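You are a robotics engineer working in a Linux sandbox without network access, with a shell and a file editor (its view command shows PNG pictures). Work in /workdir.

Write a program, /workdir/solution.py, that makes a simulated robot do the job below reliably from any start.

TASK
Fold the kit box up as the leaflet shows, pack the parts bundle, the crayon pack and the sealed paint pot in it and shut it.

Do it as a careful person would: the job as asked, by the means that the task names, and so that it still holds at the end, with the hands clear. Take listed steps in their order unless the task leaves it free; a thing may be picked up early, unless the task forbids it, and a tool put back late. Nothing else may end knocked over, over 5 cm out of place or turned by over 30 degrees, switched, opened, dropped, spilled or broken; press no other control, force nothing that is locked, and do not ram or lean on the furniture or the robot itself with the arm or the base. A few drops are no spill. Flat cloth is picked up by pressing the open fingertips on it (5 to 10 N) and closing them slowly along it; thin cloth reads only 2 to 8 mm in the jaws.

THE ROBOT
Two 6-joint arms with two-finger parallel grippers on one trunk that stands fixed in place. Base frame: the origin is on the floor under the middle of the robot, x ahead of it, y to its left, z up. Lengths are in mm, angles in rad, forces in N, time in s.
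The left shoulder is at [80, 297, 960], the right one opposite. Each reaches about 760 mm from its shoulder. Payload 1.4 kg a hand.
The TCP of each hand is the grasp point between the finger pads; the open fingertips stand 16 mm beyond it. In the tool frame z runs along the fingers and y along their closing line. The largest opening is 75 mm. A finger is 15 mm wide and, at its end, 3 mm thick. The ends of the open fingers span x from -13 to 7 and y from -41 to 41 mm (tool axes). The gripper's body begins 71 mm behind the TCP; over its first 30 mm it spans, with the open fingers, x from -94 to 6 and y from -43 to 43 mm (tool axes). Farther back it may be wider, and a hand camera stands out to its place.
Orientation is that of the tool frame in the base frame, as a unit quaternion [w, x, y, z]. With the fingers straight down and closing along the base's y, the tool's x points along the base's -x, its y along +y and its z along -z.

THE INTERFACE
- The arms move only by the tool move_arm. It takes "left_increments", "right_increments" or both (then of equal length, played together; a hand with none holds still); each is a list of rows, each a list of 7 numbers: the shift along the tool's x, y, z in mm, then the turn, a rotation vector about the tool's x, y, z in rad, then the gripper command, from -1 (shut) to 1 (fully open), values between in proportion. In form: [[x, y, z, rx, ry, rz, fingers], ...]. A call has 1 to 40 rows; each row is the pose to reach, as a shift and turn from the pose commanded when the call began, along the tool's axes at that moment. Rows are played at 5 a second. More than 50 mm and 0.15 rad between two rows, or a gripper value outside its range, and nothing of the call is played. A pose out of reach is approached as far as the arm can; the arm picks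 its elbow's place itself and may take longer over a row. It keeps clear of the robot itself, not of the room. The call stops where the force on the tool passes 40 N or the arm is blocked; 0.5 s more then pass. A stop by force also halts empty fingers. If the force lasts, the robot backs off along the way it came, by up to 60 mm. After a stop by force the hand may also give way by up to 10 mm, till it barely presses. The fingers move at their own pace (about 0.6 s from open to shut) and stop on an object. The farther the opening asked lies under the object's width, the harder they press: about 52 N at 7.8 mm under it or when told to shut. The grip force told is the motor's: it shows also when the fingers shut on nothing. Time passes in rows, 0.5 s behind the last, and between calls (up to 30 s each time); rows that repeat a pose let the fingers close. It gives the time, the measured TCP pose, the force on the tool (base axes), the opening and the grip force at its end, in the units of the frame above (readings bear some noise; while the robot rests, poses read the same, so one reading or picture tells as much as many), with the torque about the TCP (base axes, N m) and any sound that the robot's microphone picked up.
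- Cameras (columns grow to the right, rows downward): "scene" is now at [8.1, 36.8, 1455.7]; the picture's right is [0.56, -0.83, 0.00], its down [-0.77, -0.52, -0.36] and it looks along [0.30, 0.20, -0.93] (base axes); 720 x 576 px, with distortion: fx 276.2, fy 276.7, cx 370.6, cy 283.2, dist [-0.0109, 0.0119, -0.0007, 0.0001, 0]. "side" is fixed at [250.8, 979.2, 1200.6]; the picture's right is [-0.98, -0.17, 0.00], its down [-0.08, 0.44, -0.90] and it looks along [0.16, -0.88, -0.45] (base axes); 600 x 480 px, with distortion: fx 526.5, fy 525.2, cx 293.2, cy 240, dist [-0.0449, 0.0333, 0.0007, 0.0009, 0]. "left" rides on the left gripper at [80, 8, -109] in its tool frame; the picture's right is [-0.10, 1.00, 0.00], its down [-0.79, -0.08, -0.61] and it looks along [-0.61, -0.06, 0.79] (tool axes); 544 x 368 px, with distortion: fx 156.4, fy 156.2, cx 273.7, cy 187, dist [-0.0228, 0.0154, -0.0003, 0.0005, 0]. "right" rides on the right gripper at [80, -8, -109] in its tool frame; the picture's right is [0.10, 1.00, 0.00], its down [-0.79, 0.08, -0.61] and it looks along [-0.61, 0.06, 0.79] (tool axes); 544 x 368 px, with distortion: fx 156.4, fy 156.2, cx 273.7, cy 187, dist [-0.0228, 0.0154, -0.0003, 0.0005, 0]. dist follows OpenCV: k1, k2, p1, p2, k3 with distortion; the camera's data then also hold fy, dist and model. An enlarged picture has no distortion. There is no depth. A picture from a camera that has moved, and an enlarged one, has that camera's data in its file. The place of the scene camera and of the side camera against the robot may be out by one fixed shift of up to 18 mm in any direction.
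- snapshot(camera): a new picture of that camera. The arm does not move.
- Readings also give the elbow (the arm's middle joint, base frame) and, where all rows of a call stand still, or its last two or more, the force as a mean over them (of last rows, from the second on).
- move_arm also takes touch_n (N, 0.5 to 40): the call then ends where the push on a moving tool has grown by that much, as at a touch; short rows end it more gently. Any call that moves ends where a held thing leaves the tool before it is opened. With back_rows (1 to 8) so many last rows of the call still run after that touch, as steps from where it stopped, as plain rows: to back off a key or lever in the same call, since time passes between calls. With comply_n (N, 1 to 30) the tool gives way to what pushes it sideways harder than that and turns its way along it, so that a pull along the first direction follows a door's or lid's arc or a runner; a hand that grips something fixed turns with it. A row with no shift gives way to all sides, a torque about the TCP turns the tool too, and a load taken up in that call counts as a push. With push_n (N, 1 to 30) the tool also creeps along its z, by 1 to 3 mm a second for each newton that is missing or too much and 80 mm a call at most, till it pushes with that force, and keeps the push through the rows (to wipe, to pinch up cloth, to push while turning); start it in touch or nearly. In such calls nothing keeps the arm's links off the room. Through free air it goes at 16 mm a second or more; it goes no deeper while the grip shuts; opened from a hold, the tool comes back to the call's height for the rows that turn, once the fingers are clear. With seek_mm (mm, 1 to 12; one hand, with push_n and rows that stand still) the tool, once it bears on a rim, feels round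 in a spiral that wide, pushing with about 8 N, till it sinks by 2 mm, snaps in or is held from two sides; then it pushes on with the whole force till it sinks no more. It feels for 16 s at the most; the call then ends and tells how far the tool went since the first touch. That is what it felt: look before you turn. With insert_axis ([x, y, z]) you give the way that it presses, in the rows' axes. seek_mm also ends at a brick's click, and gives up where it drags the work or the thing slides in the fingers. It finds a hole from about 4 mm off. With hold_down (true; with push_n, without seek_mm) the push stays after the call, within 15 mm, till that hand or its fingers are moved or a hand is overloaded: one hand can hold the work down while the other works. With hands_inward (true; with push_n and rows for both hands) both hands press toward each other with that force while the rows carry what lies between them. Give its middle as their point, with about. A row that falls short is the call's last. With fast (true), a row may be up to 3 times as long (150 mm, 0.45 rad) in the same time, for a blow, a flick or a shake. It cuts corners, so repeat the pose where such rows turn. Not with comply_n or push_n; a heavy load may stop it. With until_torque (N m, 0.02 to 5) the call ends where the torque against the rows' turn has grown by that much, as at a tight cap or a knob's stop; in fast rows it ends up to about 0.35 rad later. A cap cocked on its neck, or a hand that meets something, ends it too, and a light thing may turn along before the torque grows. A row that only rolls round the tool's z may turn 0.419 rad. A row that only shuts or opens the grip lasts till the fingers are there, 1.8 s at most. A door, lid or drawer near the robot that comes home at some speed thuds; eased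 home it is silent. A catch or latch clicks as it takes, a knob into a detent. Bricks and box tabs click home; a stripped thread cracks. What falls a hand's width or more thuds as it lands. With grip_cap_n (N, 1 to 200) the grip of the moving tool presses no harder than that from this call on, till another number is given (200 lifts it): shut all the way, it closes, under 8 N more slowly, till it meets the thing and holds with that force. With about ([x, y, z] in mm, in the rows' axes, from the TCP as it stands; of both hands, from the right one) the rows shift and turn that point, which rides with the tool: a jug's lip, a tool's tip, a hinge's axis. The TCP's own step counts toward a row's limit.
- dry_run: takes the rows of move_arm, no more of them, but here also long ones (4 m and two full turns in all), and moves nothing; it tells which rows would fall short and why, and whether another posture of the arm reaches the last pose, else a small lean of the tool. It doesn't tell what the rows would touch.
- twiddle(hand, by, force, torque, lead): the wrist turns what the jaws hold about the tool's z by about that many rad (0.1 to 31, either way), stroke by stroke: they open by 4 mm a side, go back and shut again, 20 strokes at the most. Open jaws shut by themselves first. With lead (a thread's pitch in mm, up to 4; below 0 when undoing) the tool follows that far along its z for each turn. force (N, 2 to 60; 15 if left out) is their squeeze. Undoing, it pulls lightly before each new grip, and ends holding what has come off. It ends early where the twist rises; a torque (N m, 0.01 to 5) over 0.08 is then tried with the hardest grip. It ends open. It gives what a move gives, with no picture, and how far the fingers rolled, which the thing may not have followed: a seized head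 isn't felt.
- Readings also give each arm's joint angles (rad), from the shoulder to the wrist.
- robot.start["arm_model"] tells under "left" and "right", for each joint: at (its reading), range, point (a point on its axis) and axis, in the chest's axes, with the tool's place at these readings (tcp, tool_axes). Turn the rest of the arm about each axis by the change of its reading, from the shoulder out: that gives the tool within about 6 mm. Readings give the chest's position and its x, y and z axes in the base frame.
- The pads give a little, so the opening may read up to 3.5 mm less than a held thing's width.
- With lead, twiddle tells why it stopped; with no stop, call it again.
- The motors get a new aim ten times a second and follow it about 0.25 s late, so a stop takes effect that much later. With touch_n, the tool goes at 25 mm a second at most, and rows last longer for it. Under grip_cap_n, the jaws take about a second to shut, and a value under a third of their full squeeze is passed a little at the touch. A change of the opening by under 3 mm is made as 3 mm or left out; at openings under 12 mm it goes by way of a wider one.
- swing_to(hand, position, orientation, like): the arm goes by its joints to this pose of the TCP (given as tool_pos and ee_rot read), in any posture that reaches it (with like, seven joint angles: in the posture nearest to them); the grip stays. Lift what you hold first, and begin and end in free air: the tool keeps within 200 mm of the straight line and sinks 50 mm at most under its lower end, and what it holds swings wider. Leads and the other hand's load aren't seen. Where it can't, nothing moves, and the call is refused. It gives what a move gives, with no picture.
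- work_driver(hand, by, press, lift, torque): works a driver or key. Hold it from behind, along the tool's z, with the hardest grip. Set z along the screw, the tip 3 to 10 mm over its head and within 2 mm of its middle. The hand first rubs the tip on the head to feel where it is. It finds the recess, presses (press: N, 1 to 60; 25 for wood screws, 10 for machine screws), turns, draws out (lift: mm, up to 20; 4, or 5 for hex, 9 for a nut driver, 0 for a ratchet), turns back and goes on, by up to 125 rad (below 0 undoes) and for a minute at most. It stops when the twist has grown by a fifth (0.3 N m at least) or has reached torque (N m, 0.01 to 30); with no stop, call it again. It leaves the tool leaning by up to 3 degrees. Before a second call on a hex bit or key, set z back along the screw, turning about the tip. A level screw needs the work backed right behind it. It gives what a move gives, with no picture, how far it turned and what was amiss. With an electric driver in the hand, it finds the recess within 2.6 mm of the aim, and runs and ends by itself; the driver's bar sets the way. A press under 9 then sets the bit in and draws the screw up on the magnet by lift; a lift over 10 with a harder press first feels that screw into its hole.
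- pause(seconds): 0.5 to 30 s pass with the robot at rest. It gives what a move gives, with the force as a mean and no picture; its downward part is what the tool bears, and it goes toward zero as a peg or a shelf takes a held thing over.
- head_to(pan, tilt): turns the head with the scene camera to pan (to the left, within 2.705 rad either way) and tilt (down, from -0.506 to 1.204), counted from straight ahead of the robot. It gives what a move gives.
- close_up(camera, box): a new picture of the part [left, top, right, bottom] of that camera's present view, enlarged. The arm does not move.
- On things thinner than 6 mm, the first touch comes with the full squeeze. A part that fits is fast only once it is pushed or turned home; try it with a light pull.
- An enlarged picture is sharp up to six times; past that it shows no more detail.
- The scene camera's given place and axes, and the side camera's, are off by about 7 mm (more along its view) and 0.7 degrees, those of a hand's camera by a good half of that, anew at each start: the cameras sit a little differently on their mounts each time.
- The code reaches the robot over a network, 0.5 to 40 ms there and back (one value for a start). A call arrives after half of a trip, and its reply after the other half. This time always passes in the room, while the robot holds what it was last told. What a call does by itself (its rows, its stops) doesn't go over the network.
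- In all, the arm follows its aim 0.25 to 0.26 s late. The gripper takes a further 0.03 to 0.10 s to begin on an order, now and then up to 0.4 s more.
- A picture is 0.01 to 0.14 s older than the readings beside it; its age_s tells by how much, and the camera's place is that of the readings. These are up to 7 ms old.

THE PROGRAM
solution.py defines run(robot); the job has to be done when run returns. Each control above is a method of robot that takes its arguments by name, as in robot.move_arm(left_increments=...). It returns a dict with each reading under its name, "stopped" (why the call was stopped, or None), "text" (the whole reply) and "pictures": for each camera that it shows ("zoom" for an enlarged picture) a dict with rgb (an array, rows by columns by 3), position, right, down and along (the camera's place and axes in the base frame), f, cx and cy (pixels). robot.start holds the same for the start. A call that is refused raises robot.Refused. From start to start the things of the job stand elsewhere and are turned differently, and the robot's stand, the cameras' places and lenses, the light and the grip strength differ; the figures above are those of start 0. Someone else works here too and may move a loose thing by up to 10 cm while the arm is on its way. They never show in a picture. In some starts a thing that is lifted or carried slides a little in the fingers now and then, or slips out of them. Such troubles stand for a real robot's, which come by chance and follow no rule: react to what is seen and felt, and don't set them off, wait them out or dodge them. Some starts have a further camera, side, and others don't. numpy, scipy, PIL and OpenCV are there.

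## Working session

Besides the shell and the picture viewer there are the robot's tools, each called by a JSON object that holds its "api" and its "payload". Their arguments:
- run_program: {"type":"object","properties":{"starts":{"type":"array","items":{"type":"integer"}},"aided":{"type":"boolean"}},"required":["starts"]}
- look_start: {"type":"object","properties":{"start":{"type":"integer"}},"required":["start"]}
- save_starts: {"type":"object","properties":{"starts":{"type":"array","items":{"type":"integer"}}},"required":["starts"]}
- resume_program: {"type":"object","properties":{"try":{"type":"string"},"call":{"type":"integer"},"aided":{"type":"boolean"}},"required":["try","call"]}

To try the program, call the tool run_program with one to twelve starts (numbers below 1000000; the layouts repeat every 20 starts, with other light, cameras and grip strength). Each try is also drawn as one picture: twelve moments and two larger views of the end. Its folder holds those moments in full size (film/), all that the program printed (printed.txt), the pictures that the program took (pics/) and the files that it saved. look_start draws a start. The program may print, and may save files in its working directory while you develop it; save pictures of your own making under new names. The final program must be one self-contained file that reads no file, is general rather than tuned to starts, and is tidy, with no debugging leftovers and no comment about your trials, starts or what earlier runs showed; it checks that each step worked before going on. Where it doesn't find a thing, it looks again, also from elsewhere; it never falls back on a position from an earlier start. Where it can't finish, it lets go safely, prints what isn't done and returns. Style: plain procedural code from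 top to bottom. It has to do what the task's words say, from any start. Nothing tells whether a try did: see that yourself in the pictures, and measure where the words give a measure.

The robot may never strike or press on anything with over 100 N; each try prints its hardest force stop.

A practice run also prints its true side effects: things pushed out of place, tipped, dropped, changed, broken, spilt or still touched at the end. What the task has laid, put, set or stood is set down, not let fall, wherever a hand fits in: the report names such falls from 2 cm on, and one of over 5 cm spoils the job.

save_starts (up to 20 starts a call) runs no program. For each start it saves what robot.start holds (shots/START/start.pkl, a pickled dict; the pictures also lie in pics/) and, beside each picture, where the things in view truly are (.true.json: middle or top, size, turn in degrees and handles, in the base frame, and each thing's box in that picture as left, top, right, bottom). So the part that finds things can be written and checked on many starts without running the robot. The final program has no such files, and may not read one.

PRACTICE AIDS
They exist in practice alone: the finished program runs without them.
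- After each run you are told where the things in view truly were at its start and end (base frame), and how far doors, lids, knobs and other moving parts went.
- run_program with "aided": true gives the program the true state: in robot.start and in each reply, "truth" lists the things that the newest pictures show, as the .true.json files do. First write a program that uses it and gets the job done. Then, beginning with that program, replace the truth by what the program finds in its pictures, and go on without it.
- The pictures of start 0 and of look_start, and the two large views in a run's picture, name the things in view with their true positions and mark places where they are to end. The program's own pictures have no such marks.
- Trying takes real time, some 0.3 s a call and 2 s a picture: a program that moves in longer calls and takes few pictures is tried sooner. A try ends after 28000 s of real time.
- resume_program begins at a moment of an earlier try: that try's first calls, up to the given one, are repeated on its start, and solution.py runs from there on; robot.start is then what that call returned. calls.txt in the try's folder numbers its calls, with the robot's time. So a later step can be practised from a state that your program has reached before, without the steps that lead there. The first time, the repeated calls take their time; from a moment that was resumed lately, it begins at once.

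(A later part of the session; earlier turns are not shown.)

```bash
cd /workdir && wc -l core.py see.py dev.py job.py pack.py && cat core.py
```

```text
  324 core.py
  409 see.py
   65 dev.py
  626 job.py
  208 pack.py
 1632 total
import re

import numpy as np
import cv2
from scipy.ndimage import map_coordinates
from scipy.optimize import least_squares
from scipy.spatial.transform import Rotation

HANDS = ("left", "right")
X, Y, Z = np.eye(3)

# The arm: lengths in mm, joint limits, and how its soft joints behave.
SIGN = {"left": -1, "right": 1}
BASE = {"left": np.array([60.0, 300, 960]), "right": np.array([60.0, -300, 960])}
LOW = np.array([-2.583, -1.536, 0.035, -1.536, 0.035, -2.059])
HIGH = np.array([3.019, 2.059, 3.054, 1.536, 3.107, 2.059])
UPPER, FORE, BEND, WRIST, TCP_X, TCP_Z = 264.0, 252.25, 0.2402, 74.0, 44.1, 166.4
STIFF = np.array([80.0, 80, 80, 10, 10, 10])
TIP = np.array([0.0, 0, 16])
PARKED, DRAWN_IN = {"left": -1.3, "right": -0.5}, (0, 1.7, 1.3, 1.57, 0)
# Balls (middle in the tool's frame, radius) that hold a hand, and the front edge (x, z) of the shelf that bears the arms.
HAND_BALLS = np.array([(-44, 0, -95, 48), (-44, 0, -166, 45), (80, 8, -109, 36), (0, 0, 0, 25)])
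SHELF = (160, 862)
TABLE = 740.0

S = {}


class Stuck(Exception):
    """A step could not be done."""


def unit(v):
    return np.asarray(v, float) / np.linalg.norm(v)


def rot(v):
    return Rotation.from_rotvec(v).as_matrix()


def rotvec(R):
    return Rotation.from_matrix(R).as_rotvec()


def heading(deg):
    return np.array([np.cos(np.radians(deg)), np.sin(np.radians(deg)), 0])


def axes(camera, lean=0.0, toward=0.0):
    """Tool axes: fingers down, camera on the side `camera`, the hand leaning toward `toward` (degrees)."""
    x = heading(camera)
    return rot(np.radians(lean) * heading(toward + 90)) @ np.column_stack([x, np.cross(-Z, x), -Z])


def chain(hand, q):
    """TCP, tool axes, and a point and the axis of each joint."""
    s = SIGN[hand]
    out = heading(np.degrees(s * q[0]))
    side = np.cross(Z, out)
    pitch = q[1] + q[2] + q[3]
    upper, fore, wrist, x0 = (np.sin(a) * out + np.cos(a) * Z
                              for a in (q[1], q[1] + q[2] - BEND, pitch, pitch + np.pi / 2))
    points = BASE[hand] + np.cumsum([0 * Z, 20 * out, UPPER * upper, FORE * fore, WRIST * wrist, 0 * Z], axis=0)
    z = np.sin(q[4]) * wrist + s * np.cos(q[4]) * side
    x = np.cos(q[5]) * x0 + s * np.sin(q[5]) * np.cross(z, x0)
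    R = np.column_stack([x, np.cross(z, x), z])
    return points[4] + TCP_X * x + TCP_Z * z, R, points, np.array([s * Z, side, side, side, s * x0, s * z])


def solve(hand, p, R):
    """Joint angles for a pose or an array of poses, and the room left to the nearest limit (below 0: out of reach)."""
    s, dot = SIGN[hand], lambda a, b: (a * b).sum(axis=-1)
    x, z = R[..., 0], R[..., 2]
    w = p - TCP_X * x - TCP_Z * z - BASE[hand]
    swing = np.arctan2(w[..., 1], w[..., 0])
    out = np.stack([np.cos(swing), np.sin(swing), 0 * swing], axis=-1)
    pitch = np.arctan2(dot(z, out), z[..., 2]) % (2 * np.pi)
    yaw = np.arcsin(np.clip(np.cross(out, z)[..., 2], -1, 1))
    x0 = np.cos(pitch)[..., None] * out - np.sin(pitch)[..., None] * Z
    roll = np.arctan2(dot(x, np.cross(z, x0)), dot(x, x0))
    a, b = dot(w, out) - 20 - WRIST * np.sin(pitch), w[..., 2] - WRIST * np.cos(pitch)
    span = np.hypot(a, b)
    elbow = np.arccos(np.clip((span ** 2 - UPPER ** 2 - FORE ** 2) / (2 * UPPER * FORE), -1, 0.98))
    shoulder = np.arctan2(a, b) - np.arctan2(FORE * np.sin(elbow), UPPER + FORE * np.cos(elbow))
    q = np.stack([s * swing, shoulder, elbow + BEND, pitch - shoulder - elbow - BEND, np.pi / 2 - s * yaw, s * roll], axis=-1)
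    motor = q - S["offset"][hand]
    return q, np.minimum(np.minimum(motor - LOW, HIGH - motor).min(axis=-1), (UPPER + FORE - 8 - span) / 100)


def drag(q):
    """How far each joint trails its aim, and how far it sags."""
    out = np.clip(q[1], 0, 0.95)
    return (np.radians([0.26, 0.55 + 0.65 * out, 0.55, 0.65, 0.46, 0.4]),
            np.radians([0, 0.45 * out ** 2, 0.13, 0, 0, 0]))


def read_joints(hand):
    return np.delete(S["reply"][hand + "_joint angles"], 2)


def true_joints(hand):
    return read_joints(hand) + S["offset"][hand]


def to_base(p, R):
    RB, tB = S["box"]
    return tB + RB @ p, RB @ R


def to_box(p, R):
    RB, tB = S["box"]
    return RB.T @ (p - tB), RB.T @ R


def where(hand, point=TIP):
    """Where a point of the tool is, in the box's frame."""
    p, R = to_box(*chain(hand, true_joints(hand))[:2])
    return p + R @ point


def anchor(hand):
    """Give the arm an absolute aim at the place where it is, so that later steps are known exactly."""
    q = np.clip(read_joints(hand), LOW + 0.02, HIGH - 0.02)
    p, R = chain(hand, q)[:2]
    S["reply"] = S["robot"].swing_to(hand=hand, position=p.tolist(),
                                     orientation=np.roll(Rotation.from_matrix(R).as_quat(), 1).tolist())
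    S["aim"][hand] = q
    S["goal"][hand] = q + S["offset"][hand]
    S["load"][hand] = np.zeros(6)
    S["lead"][hand] = np.zeros(6)


def bridged(hand, rows):
    """The rows, with more put in between where a step would be too long."""
    last, result = S["aim"][hand], []
    for aim, opening in rows:
        (p0, R0), (p1, R1) = chain(hand, last)[:2], chain(hand, aim)[:2]
        parts = int(max(np.linalg.norm(p1 - p0) / 42, np.linalg.norm(rotvec(R0.T @ R1)) / 0.135)) + 1
        result += [(last + (aim - last) * k / parts, opening) for k in range(1, parts + 1)]
        last = aim
    return result


def send(aims, **options):
    """Play lists of (motor angles, opening), one list for each hand that moves."""
    S["let go"] = False
    while any(aims.values()):
        aims = {hand: bridged(hand, rows) for hand, rows in aims.items() if rows}
        count, call = min(40, max(map(len, aims.values()))), {}
        for hand, rows in aims.items():
            rows = (rows + rows[-1:] * count)[:count]
            p0, R0 = chain(hand, S["aim"][hand])[:2]
            call[hand + "_increments"] = []
            for q, opening in rows:
                p, R = chain(hand, q)[:2]
                call[hand + "_increments"].append([*(R0.T @ (p - p0)).tolist(), *rotvec(R0.T @ R).tolist(),
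                                                   float(np.clip(opening / 37.5 - 1, -1, 1))])
            S["aim"][hand], S["opening"][hand] = rows[-1]
        reply = S["reply"] = S["robot"].move_arm(**call, **options)
        S["clicks"] += reply["text"].count("click")
        S["lasttext"] = reply["text"]  #dev
        if "heard" in reply["text"]: print("   SOUND", [l for l in reply["text"].split("\n") if "heard" in l])  #dev
        stopped, short = reply["stopped"], [hand for hand in aims if hand + " hand out of reach" in reply["text"]]
        if stopped or short:
            print("   !", stopped and stopped[:75], [l[55:330] for l in reply["text"].split("\n") if "out of reach" in l])  #dev
            meant = {key: dict(S[key]) for key in ("goal", "load", "lead")}
            for hand in (aims if stopped else short):
                anchor(hand)
            if short or "left the tool" not in stopped:
                raise Stuck(stopped or "out of reach")
            S.update(meant, **{"let go": True})
            count = min([count] + [int(row) for row in re.findall(r"row (\d+)", stopped)])
            aims = {hand: rows + rows[-1:] for hand, rows in aims.items()}
        aims = {hand: rows[count:] for hand, rows in aims.items()}


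def motor_rows(hand, goals):
    """Motor aims for (true angles, torques, opening): each joint is led by its drag and by its load."""
    rows = []
    for q, load, opening in goals:
        band, sag = drag(q)
        S["lead"][hand] = np.clip(S["lead"][hand] + 6 * (q - S["goal"][hand]), -band, band)
        S["goal"][hand], S["load"][hand] = q, load
        aim = np.clip(q - S["offset"][hand] + S["lead"][hand] - sag + load / STIFF, LOW + 0.01, HIGH - 0.01)
        aim[2] = max(aim[2], BEND + 0.15)
        rows.append((aim, opening))
    return rows


def pose_joints(hand, p, R, point=TIP):
    return solve(hand, *to_base(np.asarray(p, float) - R @ point, R))


def step(p, R=None, opening=None, point=TIP, push=(0, 0, 0), pace=25.0, wait=0, firm=1.0):
    """One leg of a path: that point of the tool goes straight to p (box frame), pushing with `push` N, or with as much
    as the soft joints can give; `firm` raises that bound."""
    return dict(p=np.asarray(p, float), R=R, opening=opening, point=np.asarray(point, float),
                push=np.asarray(push, float), pace=pace, wait=wait, firm=firm)


def levers(hand, q, point):
    """The torque (N m) at each joint for a push of 1 N along each of the box's axes, at that point of the tool."""
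    tcp, R, points, spins = chain(hand, q)
    return np.cross(spins, tcp + R @ point - points) @ S["box"][0] / 1000


def path_goals(hand, legs):
    goals = []
    q, load0, opening0 = S["goal"][hand], S["load"][hand], S["opening"][hand]
    for leg in legs:
        p0, R0 = to_box(*chain(hand, q)[:2])
        p0 = p0 + R0 @ leg["point"]
        R1 = R0 if leg["R"] is None else leg["R"]
        opening = opening0 if leg["opening"] is None else leg["opening"]
        q1, room = pose_joints(hand, leg["p"], R1, leg["point"])
        if room < -0.03:
            print("   !", leg["p"].round(), q1.round(2), S["box"][1])  #dev
            raise Stuck(f"the {hand} hand can't reach its work")
        load = levers(hand, q1, leg["point"]) @ leg["push"]
        (tcp, R), bent = chain(hand, q1)[:2], chain(hand, q1 + load / STIFF)
        strain = max(np.linalg.norm(bent[0] - tcp) / 108, np.linalg.norm(rotvec(R.T @ bent[1])) / 0.345)
        load *= S["firmness"] / max(1, strain / leg["firm"])
        turn = rotvec(R0.T @ R1)
        span = max(np.linalg.norm(leg["p"] - p0), 200 * np.linalg.norm(turn), 100 * np.abs((load - load0) / STIFF).max())
        count = max(1, int(np.ceil(span / leg["pace"])))
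        for k in range(1, count + 1):
            s = k / count
            q = pose_joints(hand, p0 + (leg["p"] - p0) * s, R0 @ rot(turn * s), leg["point"])[0]
            goals.append((q, load0 + (load - load0) * s, opening))
        goals += goals[-1:] * leg["wait"]
        load0, opening0 = load, opening
    return goals


def follow(hand, *legs, **options):
    return send({hand: motor_rows(hand, path_goals(hand, legs))}, **options)


def move(hand, p, R=None, opening=None, point=TIP, push=(0, 0, 0), pace=25.0, wait=0, **options):
    return follow(hand, step(p, R, opening, point, push, pace, wait), **options)


def swing(hand, *postures, opening=None):
    """Go through these true joint angles, joint by joint."""
    q0, goals = S["goal"][hand], []
    for q in postures:
        count = int(np.abs((q - q0) * [1.6, 1.4, 1.2, 1, 1, 1]).max() / 0.12) + 1
        goals += [(q, np.zeros(6), S["opening"][hand] if opening is None else opening) for q in np.linspace(q0, q, count + 1)[1:]]
        q0 = q
    send({hand: motor_rows(hand, goals)})


def settle(hand, within=0.8):
    """In free air: lead each joint on until the tool is where it was sent."""
    for _ in range(3):
        miss = S["goal"][hand] - true_joints(hand)
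        (p0, R0), (p1, R1) = chain(hand, S["goal"][hand])[:2], chain(hand, true_joints(hand))[:2]
        if np.linalg.norm(p1 - p0) < within and np.linalg.norm(rotvec(R0.T @ R1)) < within / 120:
            break
        band, sag = drag(S["goal"][hand])
        lag = S["aim"][hand] + sag - read_joints(hand)
        lead = np.where(miss * lag > 0, np.maximum(np.abs(lag), 0.8 * band), 0.9 * band) * np.sign(miss)
        lead = np.where(np.abs(miss) < 0.0013, 0.5 * lag, lead)
        S["lead"][hand] = np.clip(lead, -1.6 * band, 1.6 * band)
        aim = np.clip(S["goal"][hand] - S["offset"][hand] + S["lead"][hand] - sag, LOW + 0.01, HIGH - 0.01)
        send({hand: [(aim, S["opening"][hand])] * 2})


def width(hand):
    return S["reply"][hand + "_width"]


def aimed(hand, **more):
    """The leg that keeps the hand where it was last sent."""
    p, R = to_box(*chain(hand, S["goal"][hand])[:2])
    return step(p + R @ TIP, R, **more)


def backed(leg, by, **more):
    """That leg, drawn back along the fingers."""
    return dict(leg, p=leg["p"] - by * leg["R"][:, 2], **more)


def toward_shoulder(hand, p):
    """Heading (degrees) and distance from a point of the box's frame to the arm's base."""
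    d = to_box(BASE[hand], np.eye(3))[0] - p
    return np.degrees(np.arctan2(d[1], d[0])), np.hypot(d[0], d[1])


def eased(hand, leg, z):
    """The joints for a leg at height z, leaned and drawn toward the shoulder as far as it takes to get there."""
    back, p = toward_shoulder(hand, leg["p"])[0], np.array([*leg["p"][:2], z])
    ways = [pose_joints(hand, p + max(0, k - 9) * 12 * heading(back),
                        rot(np.radians(4 * min(k, 9)) * heading(back + 90)) @ leg["R"], leg["point"]) for k in range(24)]
    return max(ways, key=lambda way: min(way[1], 0.04))[0]


def lift(hand, height=75):
    leg = aimed(hand)
    swing(hand, *[eased(hand, leg, min(z, height)) for z in np.arange(leg["p"][2] + 40, height + 30, 40)])


def travel(hand, leg, height=75):
    """Up, over at that height, and down to that leg."""
    lift(hand, height)
    anchor(hand)
    q = eased(hand, leg, max(leg["p"][2], height))
    swing(hand, *[np.array([q[0], *DRAWN_IN])] * int(abs(q[0] - S["goal"][hand][0]) > 0.9), q, opening=leg["opening"])
    follow(hand, dict(leg, push=np.zeros(3), pace=25.0, wait=1))


def park(hand):
    if np.abs(S["goal"][hand] - [PARKED[hand], *DRAWN_IN]).max() > 0.15:
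        lift(hand)
        anchor(hand)
        swing(hand, np.array([S["goal"][hand][0], *DRAWN_IN]), np.array([PARKED[hand], *DRAWN_IN]))


def wake(robot):
    S.update(robot=robot, reply=robot.start, aim={}, goal={}, load={}, lead={}, eye={}, angle={}, clicks=0, holds=False, firmness=1.0,
             offset={hand: np.zeros(6) for hand in HANDS}, opening={hand: 75.0 for hand in HANDS},
             box=(np.eye(3), np.array([0, 0, TABLE])))
    for hand in HANDS:
        anchor(hand)
```

```bash
cd /workdir && cat job.py
```

```text
from dev import *

# Places (x, y, heading) to which the box may be carried.
PLACES = np.stack(np.meshgrid(np.arange(320, 490, 10), np.arange(0, 270, 10), np.arange(20, 56, 4)), axis=-1).reshape(-1, 3)
NOSE, CORNER = (6, 3.3, 16), (6, 0, 16)
CREASE_PUSH = (0, 0, -25)
OVERBEND = {"left": 150, "right": 153}


def best(hand, options):
    """The first of these options that leaves the arm enough room, else the one that leaves most."""
    return list(options)[np.minimum(margins(hand, options, place()[None])[:, 0], 0.15).argmax()]


def best_place(stages, grips, lid=()):
    """Where the box leaves most room for these stages, keeps clear of all else and has these corners of the lid before
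    the robot's shelf, and the grip that takes it there. None where it is better left."""
    places = np.vstack([place(), PLACES])
    RB, tB = frames(places)
    spots = lambda points: tB[:, None] + np.array(points) @ RB.swapaxes(1, 2)
    room = np.min([margins(*stage, places).max(axis=0) for stage in stages], axis=0)
    for corner in lid:
        room = np.minimum(room, (spots([(*corner, 0)])[:, 0, 0] - SHELF[0]) / 100)
    outline = np.concatenate([(points + np.roll(points, 1, axis=0) * k) / (1 + k) for points in corners(S["angle"]) for k in (0, 1)])
    clear = (lookup("clear", spots(outline)) + 0.6 * outline[:, 2]).min(axis=1) - 4
    borne = lookup("table", spots([(u, v, 0) for u in (-94, 94) for v in (-81, 118)])).min(axis=1) + 25
    held = margins(*grips, places)
    held = np.minimum(held, held[:, :1])
    score = np.min([room, held.max(axis=0) + 0.08, clear / 100, borne / 100, np.full(len(room), 0.25)], axis=0)
    k = (score - np.linalg.norm((places - places[0]) * [1, 1, 3], axis=1) / 4000).argmax()
    print("  place", places[0].round(), "%.2f ->" % room[0], places[k].round(), (100 * np.array([room[k], held.max(axis=0)[k], clear[k] / 100, borne[k] / 100])).round())  #dev
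    if room[0] < 0.1 and score[k] > room[0] + 0.04:
        return places[k], grips[1][list(grips[1])[held[:, k].argmax()]][0]


def carry(hand, target):
    """Slide the box, which this hand holds, to another place."""
    leg = aimed(hand, pace=14, wait=2)
    S["box"] = tuple(part[0] for part in frames(target[None]))
    follow(hand, leg)
    settle(hand, 2); say(hand, "carried")


def pinch(hand, leg, thick=CARD):
    """From before it, take the card between the fingertips."""
    follow(hand, backed(leg, 6, opening=44, pace=15), dict(leg, opening=26, pace=5), dict(leg, opening=0, wait=3), grip_cap_n=200); say(hand, "pinch")
    if not thick - 2 < width(hand) < thick + 3:
        raise Stuck("the fingers did not get hold of the card")


def let_go(hand, opening=34, back=45):
    leg = aimed(hand, opening=opening)
    follow(hand, dict(leg, wait=2), backed(leg, back)); say(hand, "off")


def take_wall(hand, leg, thick=CARD, back=42):
    travel(hand, backed(leg, back, opening=44), 62)
    look(hand)
    pinch(hand, leg, thick)


def facing(lean, aside):
    """The right hand's axes at the front wall: closing across it, leaning out by `lean` and to the left by `aside`."""
    return rot(np.radians(lean) * X) @ axes(180, aside, 180)


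def at_front(*poses):
    """The right hand's options for these poses (u, v, z, lean) at the front wall."""
    return "right", {aside: [step(p, facing(lean, aside), 0, (6, 0, 16)) for *p, lean in poses] for aside in range(10, 41, 6)}


def front_grips():
    return at_front((-10, -79, 22, 0), (-10, -79, 62, 0))


def hold_front(grip=None):
    """The right hand holds the box by its front wall."""
    if not S["holds"]:
        take_wall("right", grip or front_grips()[1][best(*front_grips())][0], 8.4)
        S["holds"] = True


def free_front():
    if S["holds"]:
        let_go("right")
        S["holds"] = False


def arrange(*stages):
    """Where these stages would leave the arms too little room, carry the box by a wall to a better place."""
    lid_up = S["angle"].get("back wall", 0) > 20
    sides = [(u, lean) for u, which in zip((-94, 94), HANDS) for lean in (0, 15, 30) if S["angle"].get(which + " side", 0) > 60]
    grips = front_grips() if lid_up else ("left", {(u, lean): [step([u, 0, z], axes(90, lean, 90)) for z in (20, 60)] for u, lean in sides})
    found = sides and best_place(stages, grips, [(-119, 240)] if lid_up else [])
    if found and lid_up:
        free_front()
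        hold_front(found[1])
        carry("right", found[0])
    elif found:
        take_wall("left", found[1])
        carry("left", found[0])
        let_go("left")


def inner_tip(side, width):
    return (0, side * (width / 2 + 1.6), 16)


def outer_pad(side, width):
    return (0, -side * width / 2, 16)


def raised(leg, by, **more):
    return dict(leg, p=leg["p"] + by * Z, push=np.zeros(3), **more)


def pin(leg):
    """Set one of the left fingertips down on the card, then press."""
    follow("left", raised(leg, 5, pace=12))
    settle("left")
    follow("left", raised(leg, -2, pace=3), dict(leg, pace=4)); say("left", "pin", leg["point"])


def side_hinge(which):
    """The middle of a side's hinge, and the heading from there into the box."""
    return (np.array([-94, 0, CARD]), 0) if which == "left" else (np.array([94, 0, CARD]), 180)


def by_rim(hinge, inward, side, angle, radius=19, push=0, **more):
    """The left hand's leg that holds a side at this angle, with the fingertips that far from its hinge."""
    along = np.sin(np.radians(angle)) * Z - np.cos(np.radians(angle)) * heading(inward)
    return step(hinge - CARD / 2 * Z + radius * along, axes(inward + 90 * side, max(angle - 90, -4), inward), 0,
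                push=(0, 0, -push), **more)


def side_stage(which):
    hinge, inward = side_hinge(which)
    return "left", {side: [step(hinge - 44 * heading(inward), axes(inward + 90 * side, -6, inward), 44, outer_pad(side, 44), CREASE_PUSH)]
                    + [by_rim(hinge, inward, side, *pose) for pose in ((76, 58), (90,), (120,), (OVERBEND[which],))] for side in (1, -1)}


def crease(hinge, inward, side, hard=False):
    """With one fingertip on the card beside a side's hinge, the other lifts the edge beyond it. Tells whether it held.
    A hard crease is slow and short, and only leaves the edge a little off the table."""
    inside, push, firm, grip, leans = (8, 33, 1.35, 21, ((8, 12), (14, 0.6))) if hard else (5, 25, 1.13, 19, ((24, 12), (36, 12)))
    spot, span = hinge + inside * heading(inward), SIDE + inside - 3.2
    R = lambda lean: axes(inward + 90 * side, lean, inward)
    tip = lambda w=None: inner_tip(side, width("left") if w is None else w)
    press = lambda lean, opening, w=None, **more: step(spot, R(lean), opening, tip(w), -push * Z, firm=firm, **more)
    flat = -np.degrees(2.25 / span)
    pin(press(flat, span + 7, span + 7))
    follow("left", *[press(flat, span + k, span + max(k, 0)) for k in (3.7, 0.4, -3)], press(flat, 30, span, wait=2),
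           grip_cap_n=grip); say("left", "squeezed", tip())
    for lean, pace in leans:
        follow("left", press(lean, 30, pace=pace)); say("left", f"crease {lean}", tip())
    held = width("left") > 31.3
    follow("left", step(spot, None, None, tip(), pace=10), step(spot + 16 * Z, None, None, tip(), pace=8)); say("left", "up", tip())
    return held


def scoop(hinge, inward, side):
    """Take a slightly raised side by its rim, and fold it up. Tells whether the fingers had it."""
    n, foot, R = heading(inward), hinge * [1, 1, 0], axes(inward + 90 * side, -6, inward)
    under = lambda out, z, w, **more: step(foot - (SIDE + out) * n + z * Z, R, w, outer_pad(side, w), **more)
    rim = lambda angle, **more: by_rim(hinge, inward, side, angle, 25, **more)
    follow("left", under(3, 22, 44, pace=20), under(3, 6, 44, pace=10))
    settle("left")
    follow("left", under(1, 0, 44, pace=3, wait=1))
    follow("left", under(-4, 1, 26, pace=4, wait=2), under(-9, 7, 14, pace=4, wait=2), grip_cap_n=200)
    follow("left", step(foot - 10 * n + 18 * Z, R, 0, pace=7), rim(85, pace=7, wait=1)); say("left", "scooped")
    follow("left", rim(105), rim(120, wait=4)); say("left", "over")
    held = width("left") > 0.8
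    follow("left", rim(100), rim(76))
    let_go("left", 44, 33)
    return held


def overbend(hinge, inward, side, most):
    """Take a standing side by its face and lay it far over, so that it springs back to upright."""
    rim = lambda angle, **more: by_rim(hinge, inward, side, angle, **more)
    pinch("left", rim(70))
    follow("left", rim(100), rim(120, push=2), rim(132, push=4, pace=15), rim(most, push=6, pace=15, wait=25)); say("left", "bent")
    held = width("left") > 0.8
    follow("left", rim(130), rim(110), rim(86))
    let_go("left", 40)
    if not held:
        raise Stuck("the side slipped out of the fingers")


def fold_side(which, later):
    arrange(side_stage(which), *later)
    name, (hinge, inward), side = which + " side", side_hinge(which), best(*side_stage(which))
    travel("left", step(hinge + 55 * Z, axes(inward + 90 * side), 46, inner_tip(side, 46)))
    look("left")
    if S["angle"].get(name, 0) < 35:
        if S["failures"] in (2, 4, 5, 6):
            crease(hinge, inward, side, hard=True)
            move("left", hinge + 18 * Z, axes(inward + 90 * side), 50, inner_tip(side, 50), wait=2)
        held = crease(hinge, inward, side)
        S["angle"][name] = 15 if held else 5
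        if not held or not scoop(hinge, inward, side):
            raise Stuck(f"the {name} did not come up")
        S["angle"][name] = 58
        look("left")
    overbend(hinge, inward, side, OVERBEND[which])
    S["angle"][name] = 82


EAR_PATHS = {  # From the wall's corner, inward and outward: the pinned tip, the lean, and the other tip's way and tilt.
    "front": ((55, 12), 5, ((-21, 12, 0), (-14, 20, 0), (-7, 28, 0), (1, 33, 0), (9, 35, 0), (15, 35, 0), (21, 33, 0), (26, 29, 0),
                            (28, 24, 0), (27, 15, 0), (23, 6, 0), (19.5, -3, 0), (17, -11, 0), (16.5, -17, 0))),
    "back": ((55, -3), 7, ((-16, 22, 20), (-7, 30, 26), (2, 35, 30), (10, 36, 30), (17, 34, 30), (24, 30, 30), (29, 23, 30),
                           (31, 14, 27), (29, 4, 20), (26, -6, 10), (22, -15, 3), (18, -22, 0), (15.5, -25, 0)))}


def ear_legs(which, end):
    flip = np.array([1 if which == "left" else -1, 1 if end == "back" else -1])
    pivot, lean, path = EAR_PATHS[end]
    spot, legs = np.array([*(flip * (np.array([-94, 78.1]) + pivot)), CARD]), []
    for x, y, tilt in path:
        d = flip * np.subtract(pivot, (x, y))
        way, w = np.degrees(np.arctan2(d[1], d[0])), np.hypot(*d) / np.cos(np.radians(lean)) - 1.6
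        legs.append(step(spot, axes(way + 90 * flip[0], lean, way) @ rot(-np.radians(tilt) * Y), w,
                         np.add(inner_tip(flip[0], w), [min(tilt, 6), 0, 0]), (0, 0, -16), pace=15))
    return legs


def ear_stage(which, end):
    legs = ear_legs(which, end)
    return "left", {0: legs[::3] + [raised(legs[0], 50), raised(legs[7], 50)]}


def fold_ear(which, end, later):
    """One fingertip holds the card down while the other goes round the ear's hinge."""
    arrange(ear_stage(which, end), *later)
    name, legs = f"{which} {end} ear", ear_legs(which, end)
    travel("left", raised(legs[0], 50))
    look("left")
    pin(legs[0])
    follow("left", *legs[1:], grip_cap_n=200); say("left", "swept", legs[-1]["point"])
    follow("left", dict(legs[-1], wait=25), *[dict(leg, pace=25) for leg in legs[11:6:-1]], raised(legs[7], 0), raised(legs[7], 50)); say("left", "off")
    S["angle"][name] = 84 if end == "front" else 92
    if look("left", name, guesses=(25,)) < (55 if end == "front" else 80):
        raise Stuck(f"the {name} does not stay in")


def tipped(tilt, push=(0, 0, 0), pace=25.0, out=18):
    """The left hand's leg that tips the box, held by its right side, about the lid's hinge."""
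    R, pivot, lean = rot(-np.radians(tilt) * X), np.array([0, 121.0, 0]), rot(np.radians(out) * Y)
    return step(pivot + R @ ([94, 54, 1] + lean @ (10 * Z) - pivot), R @ lean @ axes(90, 22, 90), 0, push=push, pace=pace)


def front_stages():
    return (("left", {0: [backed(tipped(0), 58), tipped(0), tipped(32), tipped(0, out=0)]}),
            at_front((-25, -150, 190, 10), (-25, -126, 110, 10), (-25, -94, 55, 5)))


def guide(hand, legs, extra=0, within=3.5, tries=2, shift=lambda: 0, ways=(1, 2)):
    """Follow the legs against a load, pushing harder along these axes where the hand falls short. Gives that extra push."""
    ways = np.eye(3)[list(ways)]
    for leg in legs:
        for _ in range(tries):
            follow(hand, dict(leg, p=leg["p"] + shift(), push=leg["push"] + extra))
            miss, arms = ways @ (leg["p"] + shift() - where(hand, leg["point"])), levers(hand, S["goal"][hand], leg["point"]) @ ways.T
            extra = np.clip(extra + 0.8 * np.linalg.solve(arms.T / STIFF @ arms, miss / 1000) @ ways, -9, 9); say(hand, f"guide {miss.round()} {extra.round()}", leg["point"])
            if np.linalg.norm(miss) < within:
                break
    return extra


def raise_front(aside):
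    """The left hand tips the box and lowers it again past the right hand's fingers."""
    beside = lambda v, z, lean, **more: step([-25, v, z], facing(lean, aside), 0, NOSE, **more)
    follow("left", *[tipped(t) for t in (8, 16, 24, 32)]); say("left", "tipped")
    travel("right", beside(-150, 190, 10), 190)
    follow("right", beside(-140, 108, 10), beside(-126, 108, 10)); say("right", "beside", NOSE)
    pic((0, -40, 60), 150)
    path = np.array([(32, -126, 108, 10), (24, -120, 104, 10), (16, -115, 92, 10), (8, -106, 76, 8), (0, -94, 55, 5)])
    for rows in np.linspace(path[:-1], path[1:], 4, axis=1)[:, 1:]:
        legs = {"left": [tipped(t, (0, -2, 0), pace=99) for t in rows[:, 0]],
                "right": [beside(*row, push=(0, 2, 2), pace=99) for row in rows[:, 1:]]}
        send({hand: motor_rows(hand, path_goals(hand, legs[hand])) for hand in HANDS}); say("right", "lower", NOSE)
    follow("left", tipped(0, (0, -2, -8)))
    follow("left", tipped(0, (0, -4, -12), out=-1)); say("left", "upright")
    pic((0, -40, 40), 130)


def upright(slant, lean=0, push=0):
    """The left hand's leg that holds the left side, leaning in by that much."""
    R = rot(np.radians(lean) * Y)
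    return step([-94, 54, 1] + R @ (10 * Z), R @ axes(90, slant, 90), 0, push=(0, -push / 3, -push))


def roll_stages():
    return (("left", {slant: [upright(slant), backed(upright(slant), 58)] for slant in (22, 17, 12)}),
            at_front((15, -176, 30, 24), (15, -100, 62, 24), (15, -70, 18, 20)), at_front((15, -76, 9, -12), (15, -79, 3, 0)))


def roll_over():
    """The right hand's inner finger pushes the wall up and rolls its top over and down, the other follows outside the wall.
    The left hand holds the left side upright, for where a side leans out, its ear stands in the way."""
    slant, aside = best(*roll_stages()[0]), best(*roll_stages()[1])
    leg = lambda v, z, inward=0, down=0, w=33, lean=24, pace=7, **more: step(
        [15, v, z], facing(lean, aside), w, (6, w / 2 + 3.3, 16), (0, inward, -down), pace=pace, **more)
    tip = lambda: where("right", (6, width("right") / 2 + 3.3, 16))
    rolled = lambda: np.degrees(np.arctan2(tip()[1] + 82.5, tip()[2] - 39))
    follow("right", leg(-88, 62, 3, w=0, wait=10, pace=12), leg(-125, 50, w=0, pace=15), leg(-158, 36, pace=15))
    let_go("left", 40, 58)
    take_wall("left", upright(slant, -8), back=58)
    follow("left", upright(slant, 0, 6), upright(slant, 1, 12)); say("left", "upright")
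    follow("right", leg(-135, 38, pace=12), leg(-120, 48, 1), leg(-103, 58, 2), leg(-84, 62, 3.5, wait=4)); say("right", f"wall up {tip()}")
    pic((0, -80, 40), 110)
    if abs(tip()[1] + 82) < 12:
        shift_box(np.eye(3), (tip() + 82 * Y) * Y)
    force = 7
    for _ in range(12):
        before = rolled()
        a = np.radians(min(before + 22, 100))
        follow("right", leg(29 * np.sin(a) - 82.5, 29 * np.cos(a) + 39, force * np.cos(a - 0.2), force * np.sin(a - 0.2), wait=1)); say("right", f"roll {force} {tip()} {rolled():.0f}")
        if rolled() > 95:
            break
        force = min(14, force + 1.5 * (rolled() < before + 12))
    else:
        raise Stuck("the wall's top does not fold over the ears")
    pic((0, -80, 40), 110)
    follow("right", leg(-52, 28, 2, 9, wait=12)); say("right", f"held {tip()}")
    let_go("left", 40, 58)
    park("left")
    follow("right", leg(-52, 21, 1, 12, 31, 18, 5, wait=1), leg(-55, 14, 0, 12, 26, 12, 5, wait=1)); say("right", f"down {tip()}")
    pic((0, -80, 40), 110)


def astride(z, w, lean=0, force=0, v=0, u=15, **more):
    """The right hand's leg with a finger on each side of the front wall, pressing down with that force."""
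    aside = best(*at_front((u, -79, 52, 0), (u, -79, 3, 0)))
    return step([u, v - 79, z], facing(lean, aside), w, CORNER, (0, 0, -force), **more)


def drive_tabs():
    """One fingertip drives the inner wall's edge across the base. Rocking the shut hand shears the double wall: outward
    lifts the tabs over the base, inward takes them down into their slots."""
    follow("right", astride(10, 24, 0, 7, 6, pace=7), astride(9, 22, -12, 6, 3, pace=7), grip_cap_n=200); tell("astride")
    for w in (16, 12, 8, 0):
        follow("right", astride(9, w, -12, 2, pace=4, wait=2)); tell(f"w{w}")
    for out in (4, 8, 0, 12):
        if not S["clicks"]:
            z = where("right", CORNER)[2]
            follow("right", astride(z, 0, out, pace=10, wait=3)); tell("out")
            for lean in (-5, -14, -23):
                if not S["clicks"]:
                    follow("right", astride(z, 0, lean, 13, pace=8, wait=2)); tell(f"in {lean}")
    if not S["clicks"]:
        raise Stuck("the front wall's tabs did not click")
    shift_box(np.eye(3), (where("right", (6, width("right") / 2, 16)) + 74.5 * Y) * Y)
    follow("right", dict(aimed("right"), opening=34, wait=2), astride(20, 34, pace=15), astride(54, 34)); tell("open")


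def seat_tabs():
    """The shut fingers press on the inner edge of the wall's top."""
    on_top = lambda z, force=0, **more: astride(z, 0, 0, force, 3, -30, **more)
    anchor("right")
    follow("right", on_top(52, wait=2))
    settle("right")
    follow("right", on_top(38, pace=3)); tell("on top")
    for force in (9, 18):
        if where("right", CORNER)[2] > 27:
            follow("right", on_top(39, force, pace=5, wait=2)); tell(f"press {force}")
    follow("right", on_top(39, pace=8), on_top(60)); tell("off")


def fold_front():
    arrange(*front_stages(), *roll_stages())
    take_wall("left", tipped(0), back=58)
    raise_front(best(*front_stages()[1]))
    S["angle"].update({"front wall": 50, "right side": 87})
    keep("raised")
    roll_over()
    keep("rolled")
    drive_tabs()
    seat_tabs()
    park("right")
    S["angle"].update({"front wall": 89, "wall top": 87, "inner wall": 92, "left front ear": 90, "right front ear": 90,
                       "left side": 89, "right side": 89})


def by_wall(grip, tilt, push=0, turn=None, **more):
    """The left hand's leg that tips the tray, held by its right side, about the back wall's hinge."""
    (v, lean), (R, t) = grip, tray_pose(tilt)
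    return step(R @ [94, v, 14] + t, axes(90, lean + (tilt if turn is None else turn), 90), 0, push=(0, 0, -push), **more)


def back_stage():
    return "left", {grip: [backed(by_wall(grip, 0), 42)] + [by_wall(grip, tilt) for tilt in (0, 45, 70, 93)]
                    for grip in ((-20, -10), (0, -10), (20, 0), (-20, -20), (0, -20), (20, -15), (40, -5), (40, -20))}


def raise_back():
    """The tray is stood on its back wall, which creases that hinge, and set down where the lid has room to rise."""
    arrange(back_stage())
    grip = best(*back_stage())
    take_wall("left", by_wall(grip, 0))
    follow("left", *[by_wall(grip, tilt, push, pace=18) for tilt, push in ((15, 3), (30, 4), (45, 5), (60, 7), (78, 9), (93, 9))]); say("left", "tipped")
    follow("left", by_wall(grip, 93, 9, wait=25), by_wall(grip, 70, 3), by_wall(grip, 46)); say("left", "back")
    S["angle"].update({"back wall": 42, "lid": 8})
    down = [by_wall(grip, tilt, 2, turn=28 - grip[1], pace=12) for tilt in (34, 20, 8, 0)]
    found = best_place(push_stages(CREASING), ("left", {0: [by_wall(grip, 46), down[-1], backed(down[-1], 45)]}), [(-132, 260), (-85, 308)])
    if found:
        carry("left", found[0])
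    follow("left", *down, grip_cap_n=6); say("left", "down")
    let_go("left", 40)
    if survey("back wall", "lid", guesses=(5,)) < 22:
        raise Stuck("the back wall does not stay up")


def survey(*free, guesses=()):
    """The left hand looks at the box and its raised lid."""
    travel("left", step([-30, 50, 225], axes(180, 10, 180), 50), 225)
    return look("left", *free, guesses=guesses)


def opened():
    """The angle at which back wall and lid together stand."""
    return S["angle"]["back wall"] + S["angle"]["lid"]


def on_lid(total, radius):
    """A point of the lid's outside, when back wall and lid together stand at that angle."""
    wall = min(total - 10, 90)
    R, t = panel_pose("lid", {"back wall": wall, "lid": total - wall})
    return R @ [0, 118.5 + radius, 0] + t


# How far out the lid's top edge is, and the fingertip's way from upright on: the angle, its distance from the hinge, the lean.
CREASING = (183, ((112, 140, 0), (124, 105, 8), (136, 90, 16), (147, 90, 22)))
SHUTTING = (154.6, ((112, 110, 0), (120, 80, 8), (128, 60, 15), (140, 58, 20), (150, 58, 24), (158, 58, 26)))
LID_CREASED = {"back wall": 47, "lid": 26}


def push_legs(way):
    """The left hand pushes the lid over: by its top edge till it is past upright, then by a fingertip on its face."""
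    (top, path), R = way, lambda lean: axes(180, lean, 90)
    legs = [step(on_lid(total, top), R(-8), 75, (0, -43.4, -4), pace=14) for total in np.linspace(opened(), 102, 5)]
    return ([dict(legs[0], p=legs[0]["p"] + 28 * Y)] + legs
            + [step(on_lid(total, radius), R(lean), 75, (0, -40.8, 16), (0, -1, -1), pace=10) for total, radius, lean in path])


def push_stages(way):
    return ("left", {0: push_legs(way)[::2]}), at_front((0, -100, 45, 25), (0, -87, 22, 25), (0, -62, 46, 9))


def push_lid(way):
    """With the right hand's shut fingers before the front wall, so that the box can't slide, push the lid over."""
    arrange(*push_stages(way))
    free_front()
    R = facing(25, best(*push_stages(way)[1]))
    travel("right", step([0, -100, 45], R, 0, NOSE), 62)
    follow("right", step([0, -92, 22], R, 0, NOSE, pace=10), step([0, -84, 22], R, 0, NOSE, pace=5)); say("right", "stop", NOSE)
    legs = push_legs(way)
    travel("left", legs[0], way[0] + 50); say("left", "behind", legs[0]["point"])
    follow("left", *legs[1:]); say("left", f"pushed {legs[-1]['p']}", legs[-1]["point"])
    pic((0, 0, 70), 130)
    return legs


def crease_lid():
    legs = push_lid(CREASING)
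    follow("left", dict(legs[-1], wait=20), *[dict(leg, pace=22) for leg in legs[-2:1:-1]]); say("left", "back")
    S["angle"].update(LID_CREASED)
    survey("lid", "back wall", guesses=(8, 45))
    if opened() < 55:
        raise Stuck("the lid does not stay up")


def on_panel(name, grip, angles, **more):
    """The leg that brings the fingertips to a grip (place and axes on the flat blank), with the hinges at these angles."""
    R, t = panel_pose(name, {**S["angle"], **angles})
    return step(R @ grip[0] + t, R @ grip[1], 0, **more)


def wing_leg(which, slant, angle, lid=()):
    out = 1 if which == "right" else -1
    grip = [out * 114, 246, CARD / 2], rot(-out * np.radians(slant) * Z) @ np.column_stack([-out * X, -out * Z, -Y])
    return on_panel(which + " wing", grip, {which + " wing": angle, **dict(lid)})


def wing_stage(which, lid=()):
    return "left", {slant: [wing_leg(which, slant, angle, lid) for angle in (0, 55, 110, 166)]
                    + [backed(wing_leg(which, slant, angle, lid), 45) for angle in (0, 94)] for slant in (12, 6, 18, 0)}


def fold_wing(which):
    """The wing is pinched from the lid's top and rolled far over, so that it springs back to square."""
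    name = which + " wing"
    arrange(wing_stage(which))
    hold_front()
    slant = best(*wing_stage(which))
    start = max(0, S["angle"].get(name, 0))
    travel("left", backed(wing_leg(which, slant, start), 45, opening=50), 225)
    look("left", "lid", "back wall")
    pinch("left", wing_leg(which, slant, start))
    pic((0, 100, 110), 130)
    follow("left", *[wing_leg(which, slant, angle) for angle in np.linspace(start, 166, 9)]); say("left", "rolled")
    follow("left", dict(wing_leg(which, slant, 166), wait=25), *[wing_leg(which, slant, angle) for angle in (145, 128, 110, 94)])
    let_go("left", 22, 50)
    S["angle"][name] = 89


def flap_legs(slant, u):
    """The flap is folded while the lid is laid back, for the hand can't lean far enough forward."""
    grip = [u, 286, CARD / 2], rot(np.radians(slant) * Z) @ np.column_stack([-X, -Z, -Y])
    return [on_panel("flap", grip, {"flap": angle, "back wall": S["angle"]["back wall"] - part * (opened() - 30)})
            for angle, part in ((0, 0), (30, 0.3), (60, 0.6), (90, 0.9), (115, 1), (90, 0.9), (66, 0.6), (62, 0.35))]


def flap_stage():
    return "left", {way: legs[:5] + [backed(legs[0], 42), backed(legs[-1], 42)]
                    for way in ((0, 0), (15, 20), (30, 40), (45, 45)) for legs in [flap_legs(*way)]}


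def fold_flap():
    arrange(flap_stage())
    hold_front()
    way = best(*flap_stage())
    travel("left", backed(flap_legs(*way)[0], 42, opening=50), 225)
    look("left", "lid", "back wall")
    legs = flap_legs(*way)
    pinch("left", legs[0])
    follow("left", *legs[1:4], dict(legs[4], wait=10)); say("left", f"most {way}")
    pic((0, 100, 110), 130)
    follow("left", *legs[5:])
    let_go("left", 30, 42)
    S["angle"].update({"flap": 60, "back wall": S["angle"]["back wall"] - 0.35 * (opened() - 30)})
    if survey("flap", "lid", "back wall", "left wing", "right wing", guesses=(10,)) < 35:
        raise Stuck("the flap does not stay folded")


def over_hinge(total, push, **more):
    """The left hand's leg that has one fingertip on the lid and the other behind the back wall."""
    spot, lean = on_lid(total, 58), np.interp(total, [158, 180], [28, 24])
    w = (84 - spot[1]) / np.cos(np.radians(lean)) - 3.3
    return step(spot, axes(180, lean, 90), w, (0, -w / 2 - 3.3, 16), push, **more)


def shut():
    """The left hand brings the lid down, and a finger of the right hand tucks the flap in behind the front wall."""
    survey("lid", "back wall")
    push_lid(SHUTTING)
    keep("ajar")
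    aside = best(*push_stages(SHUTTING)[1])
    front, rear = lambda: where("left", (0, -width("left") / 2 - 3.3, 16)), lambda: where("left", (0, width("left") / 2, 16))
    shift = lambda: (rear() - [0, 82.85, 0]) * Y
    leg = lambda v, z, push=0, lean=9: step([0, v, z], facing(lean, aside), 0, NOSE, (0, push, 0), pace=6)
    lower = guide("left", [over_hinge(158, (0, -1, -2), pace=5)], 0, 4, 3)
    follow("right", dict(leg(-104, 30, 0, 20), pace=25), leg(-104, 60))
    extra = guide("right", [leg(-86, 58, 1), leg(-74, 50, 3)], 0, 3, 1, shift)
    for v in (-64, -60, -56):
        extra = guide("right", [leg(v, 47, 6)], extra, 3.5, 2, shift)
        pic((0, -30, 50), 110)
        guide("left", [over_hinge(176, (0, -4, -11), pace=3, wait=3)], lower, 3, 2)
        pic((0, -30, 50), 110)
        if front()[2] < 46:
            break
        guide("left", [over_hinge(160, (0, -1, -2), pace=3)], lower, 4, 2)
    follow("right", dict(leg(-100, 50), pace=25))
    guide("left", [over_hinge(182, (0, -2, -14), pace=3, wait=10)], lower, 3, 2)
    follow("left", dict(over_hinge(181, (0, 0, -4)), opening=75, point=np.array([0, -40.8, 16]), wait=2))
    move("left", where("left") + [0, 60, 90], pace=15); say("left", "off")
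    park("right")
    S["angle"].update({"back wall": 88, "lid": 93, "flap": 85})
    survey("lid", "back wall", guesses=(45, 65))
    if opened() < 168:
        raise Stuck("the lid does not stay shut")


def back_off():
    """Both hands let go of what they touch and draw back."""
    for hand in HANDS:
        anchor(hand)
        leg = aimed(hand)
        if leg["p"][2] < 230 and not (S["holds"] and hand == "right"):
            swing(hand, S["goal"][hand], S["goal"][hand], opening=max(width(hand), 30))
            swing(hand, eased(hand, backed(leg, 45), backed(leg, 45)["p"][2]))


def attempt(job, *details, tries=3):
    """Do one step, and try again where its check fails."""
    S["firmness"] = 1.0
    for S["failures"] in range(tries):
        try:
            return job(*details)
        except (Stuck, S["robot"].Refused) as trouble:
            print("FAIL", job.__name__, details[:2] if job != fold_side else details[0], str(trouble)[:90]); keep(f"fail{S['robot'].n}")  #dev
            if S["failures"] == tries - 1 or S.get("once"):
                raise
            S["firmness"] *= 0.9 if re.search("force|blocked", str(trouble)) else 1
            back_off()


def fold_tray():
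    later = [ear_stage("left", "front"), ear_stage("right", "front"), *front_stages(), *roll_stages()]
    attempt(fold_side, "right", [], tries=8)
    attempt(fold_side, "left", later, tries=8)
    keep("sides")
    attempt(fold_ear, "left", "front", later[1:])
    attempt(fold_ear, "right", "front", later[2:])
    keep("ears")
    attempt(fold_front)
    keep("front")


def fold_back():
    attempt(fold_ear, "left", "back", [ear_stage("right", "back"), back_stage()])
    attempt(fold_ear, "right", "back", [back_stage()])
    keep("backears")
    attempt(raise_back)
    keep("up")


def fold_lid():
    attempt(crease_lid)
    keep("creased")
    attempt(fold_wing, "right")
    attempt(fold_wing, "left")
    keep("wings")
    attempt(fold_flap)
    keep("flap")
```

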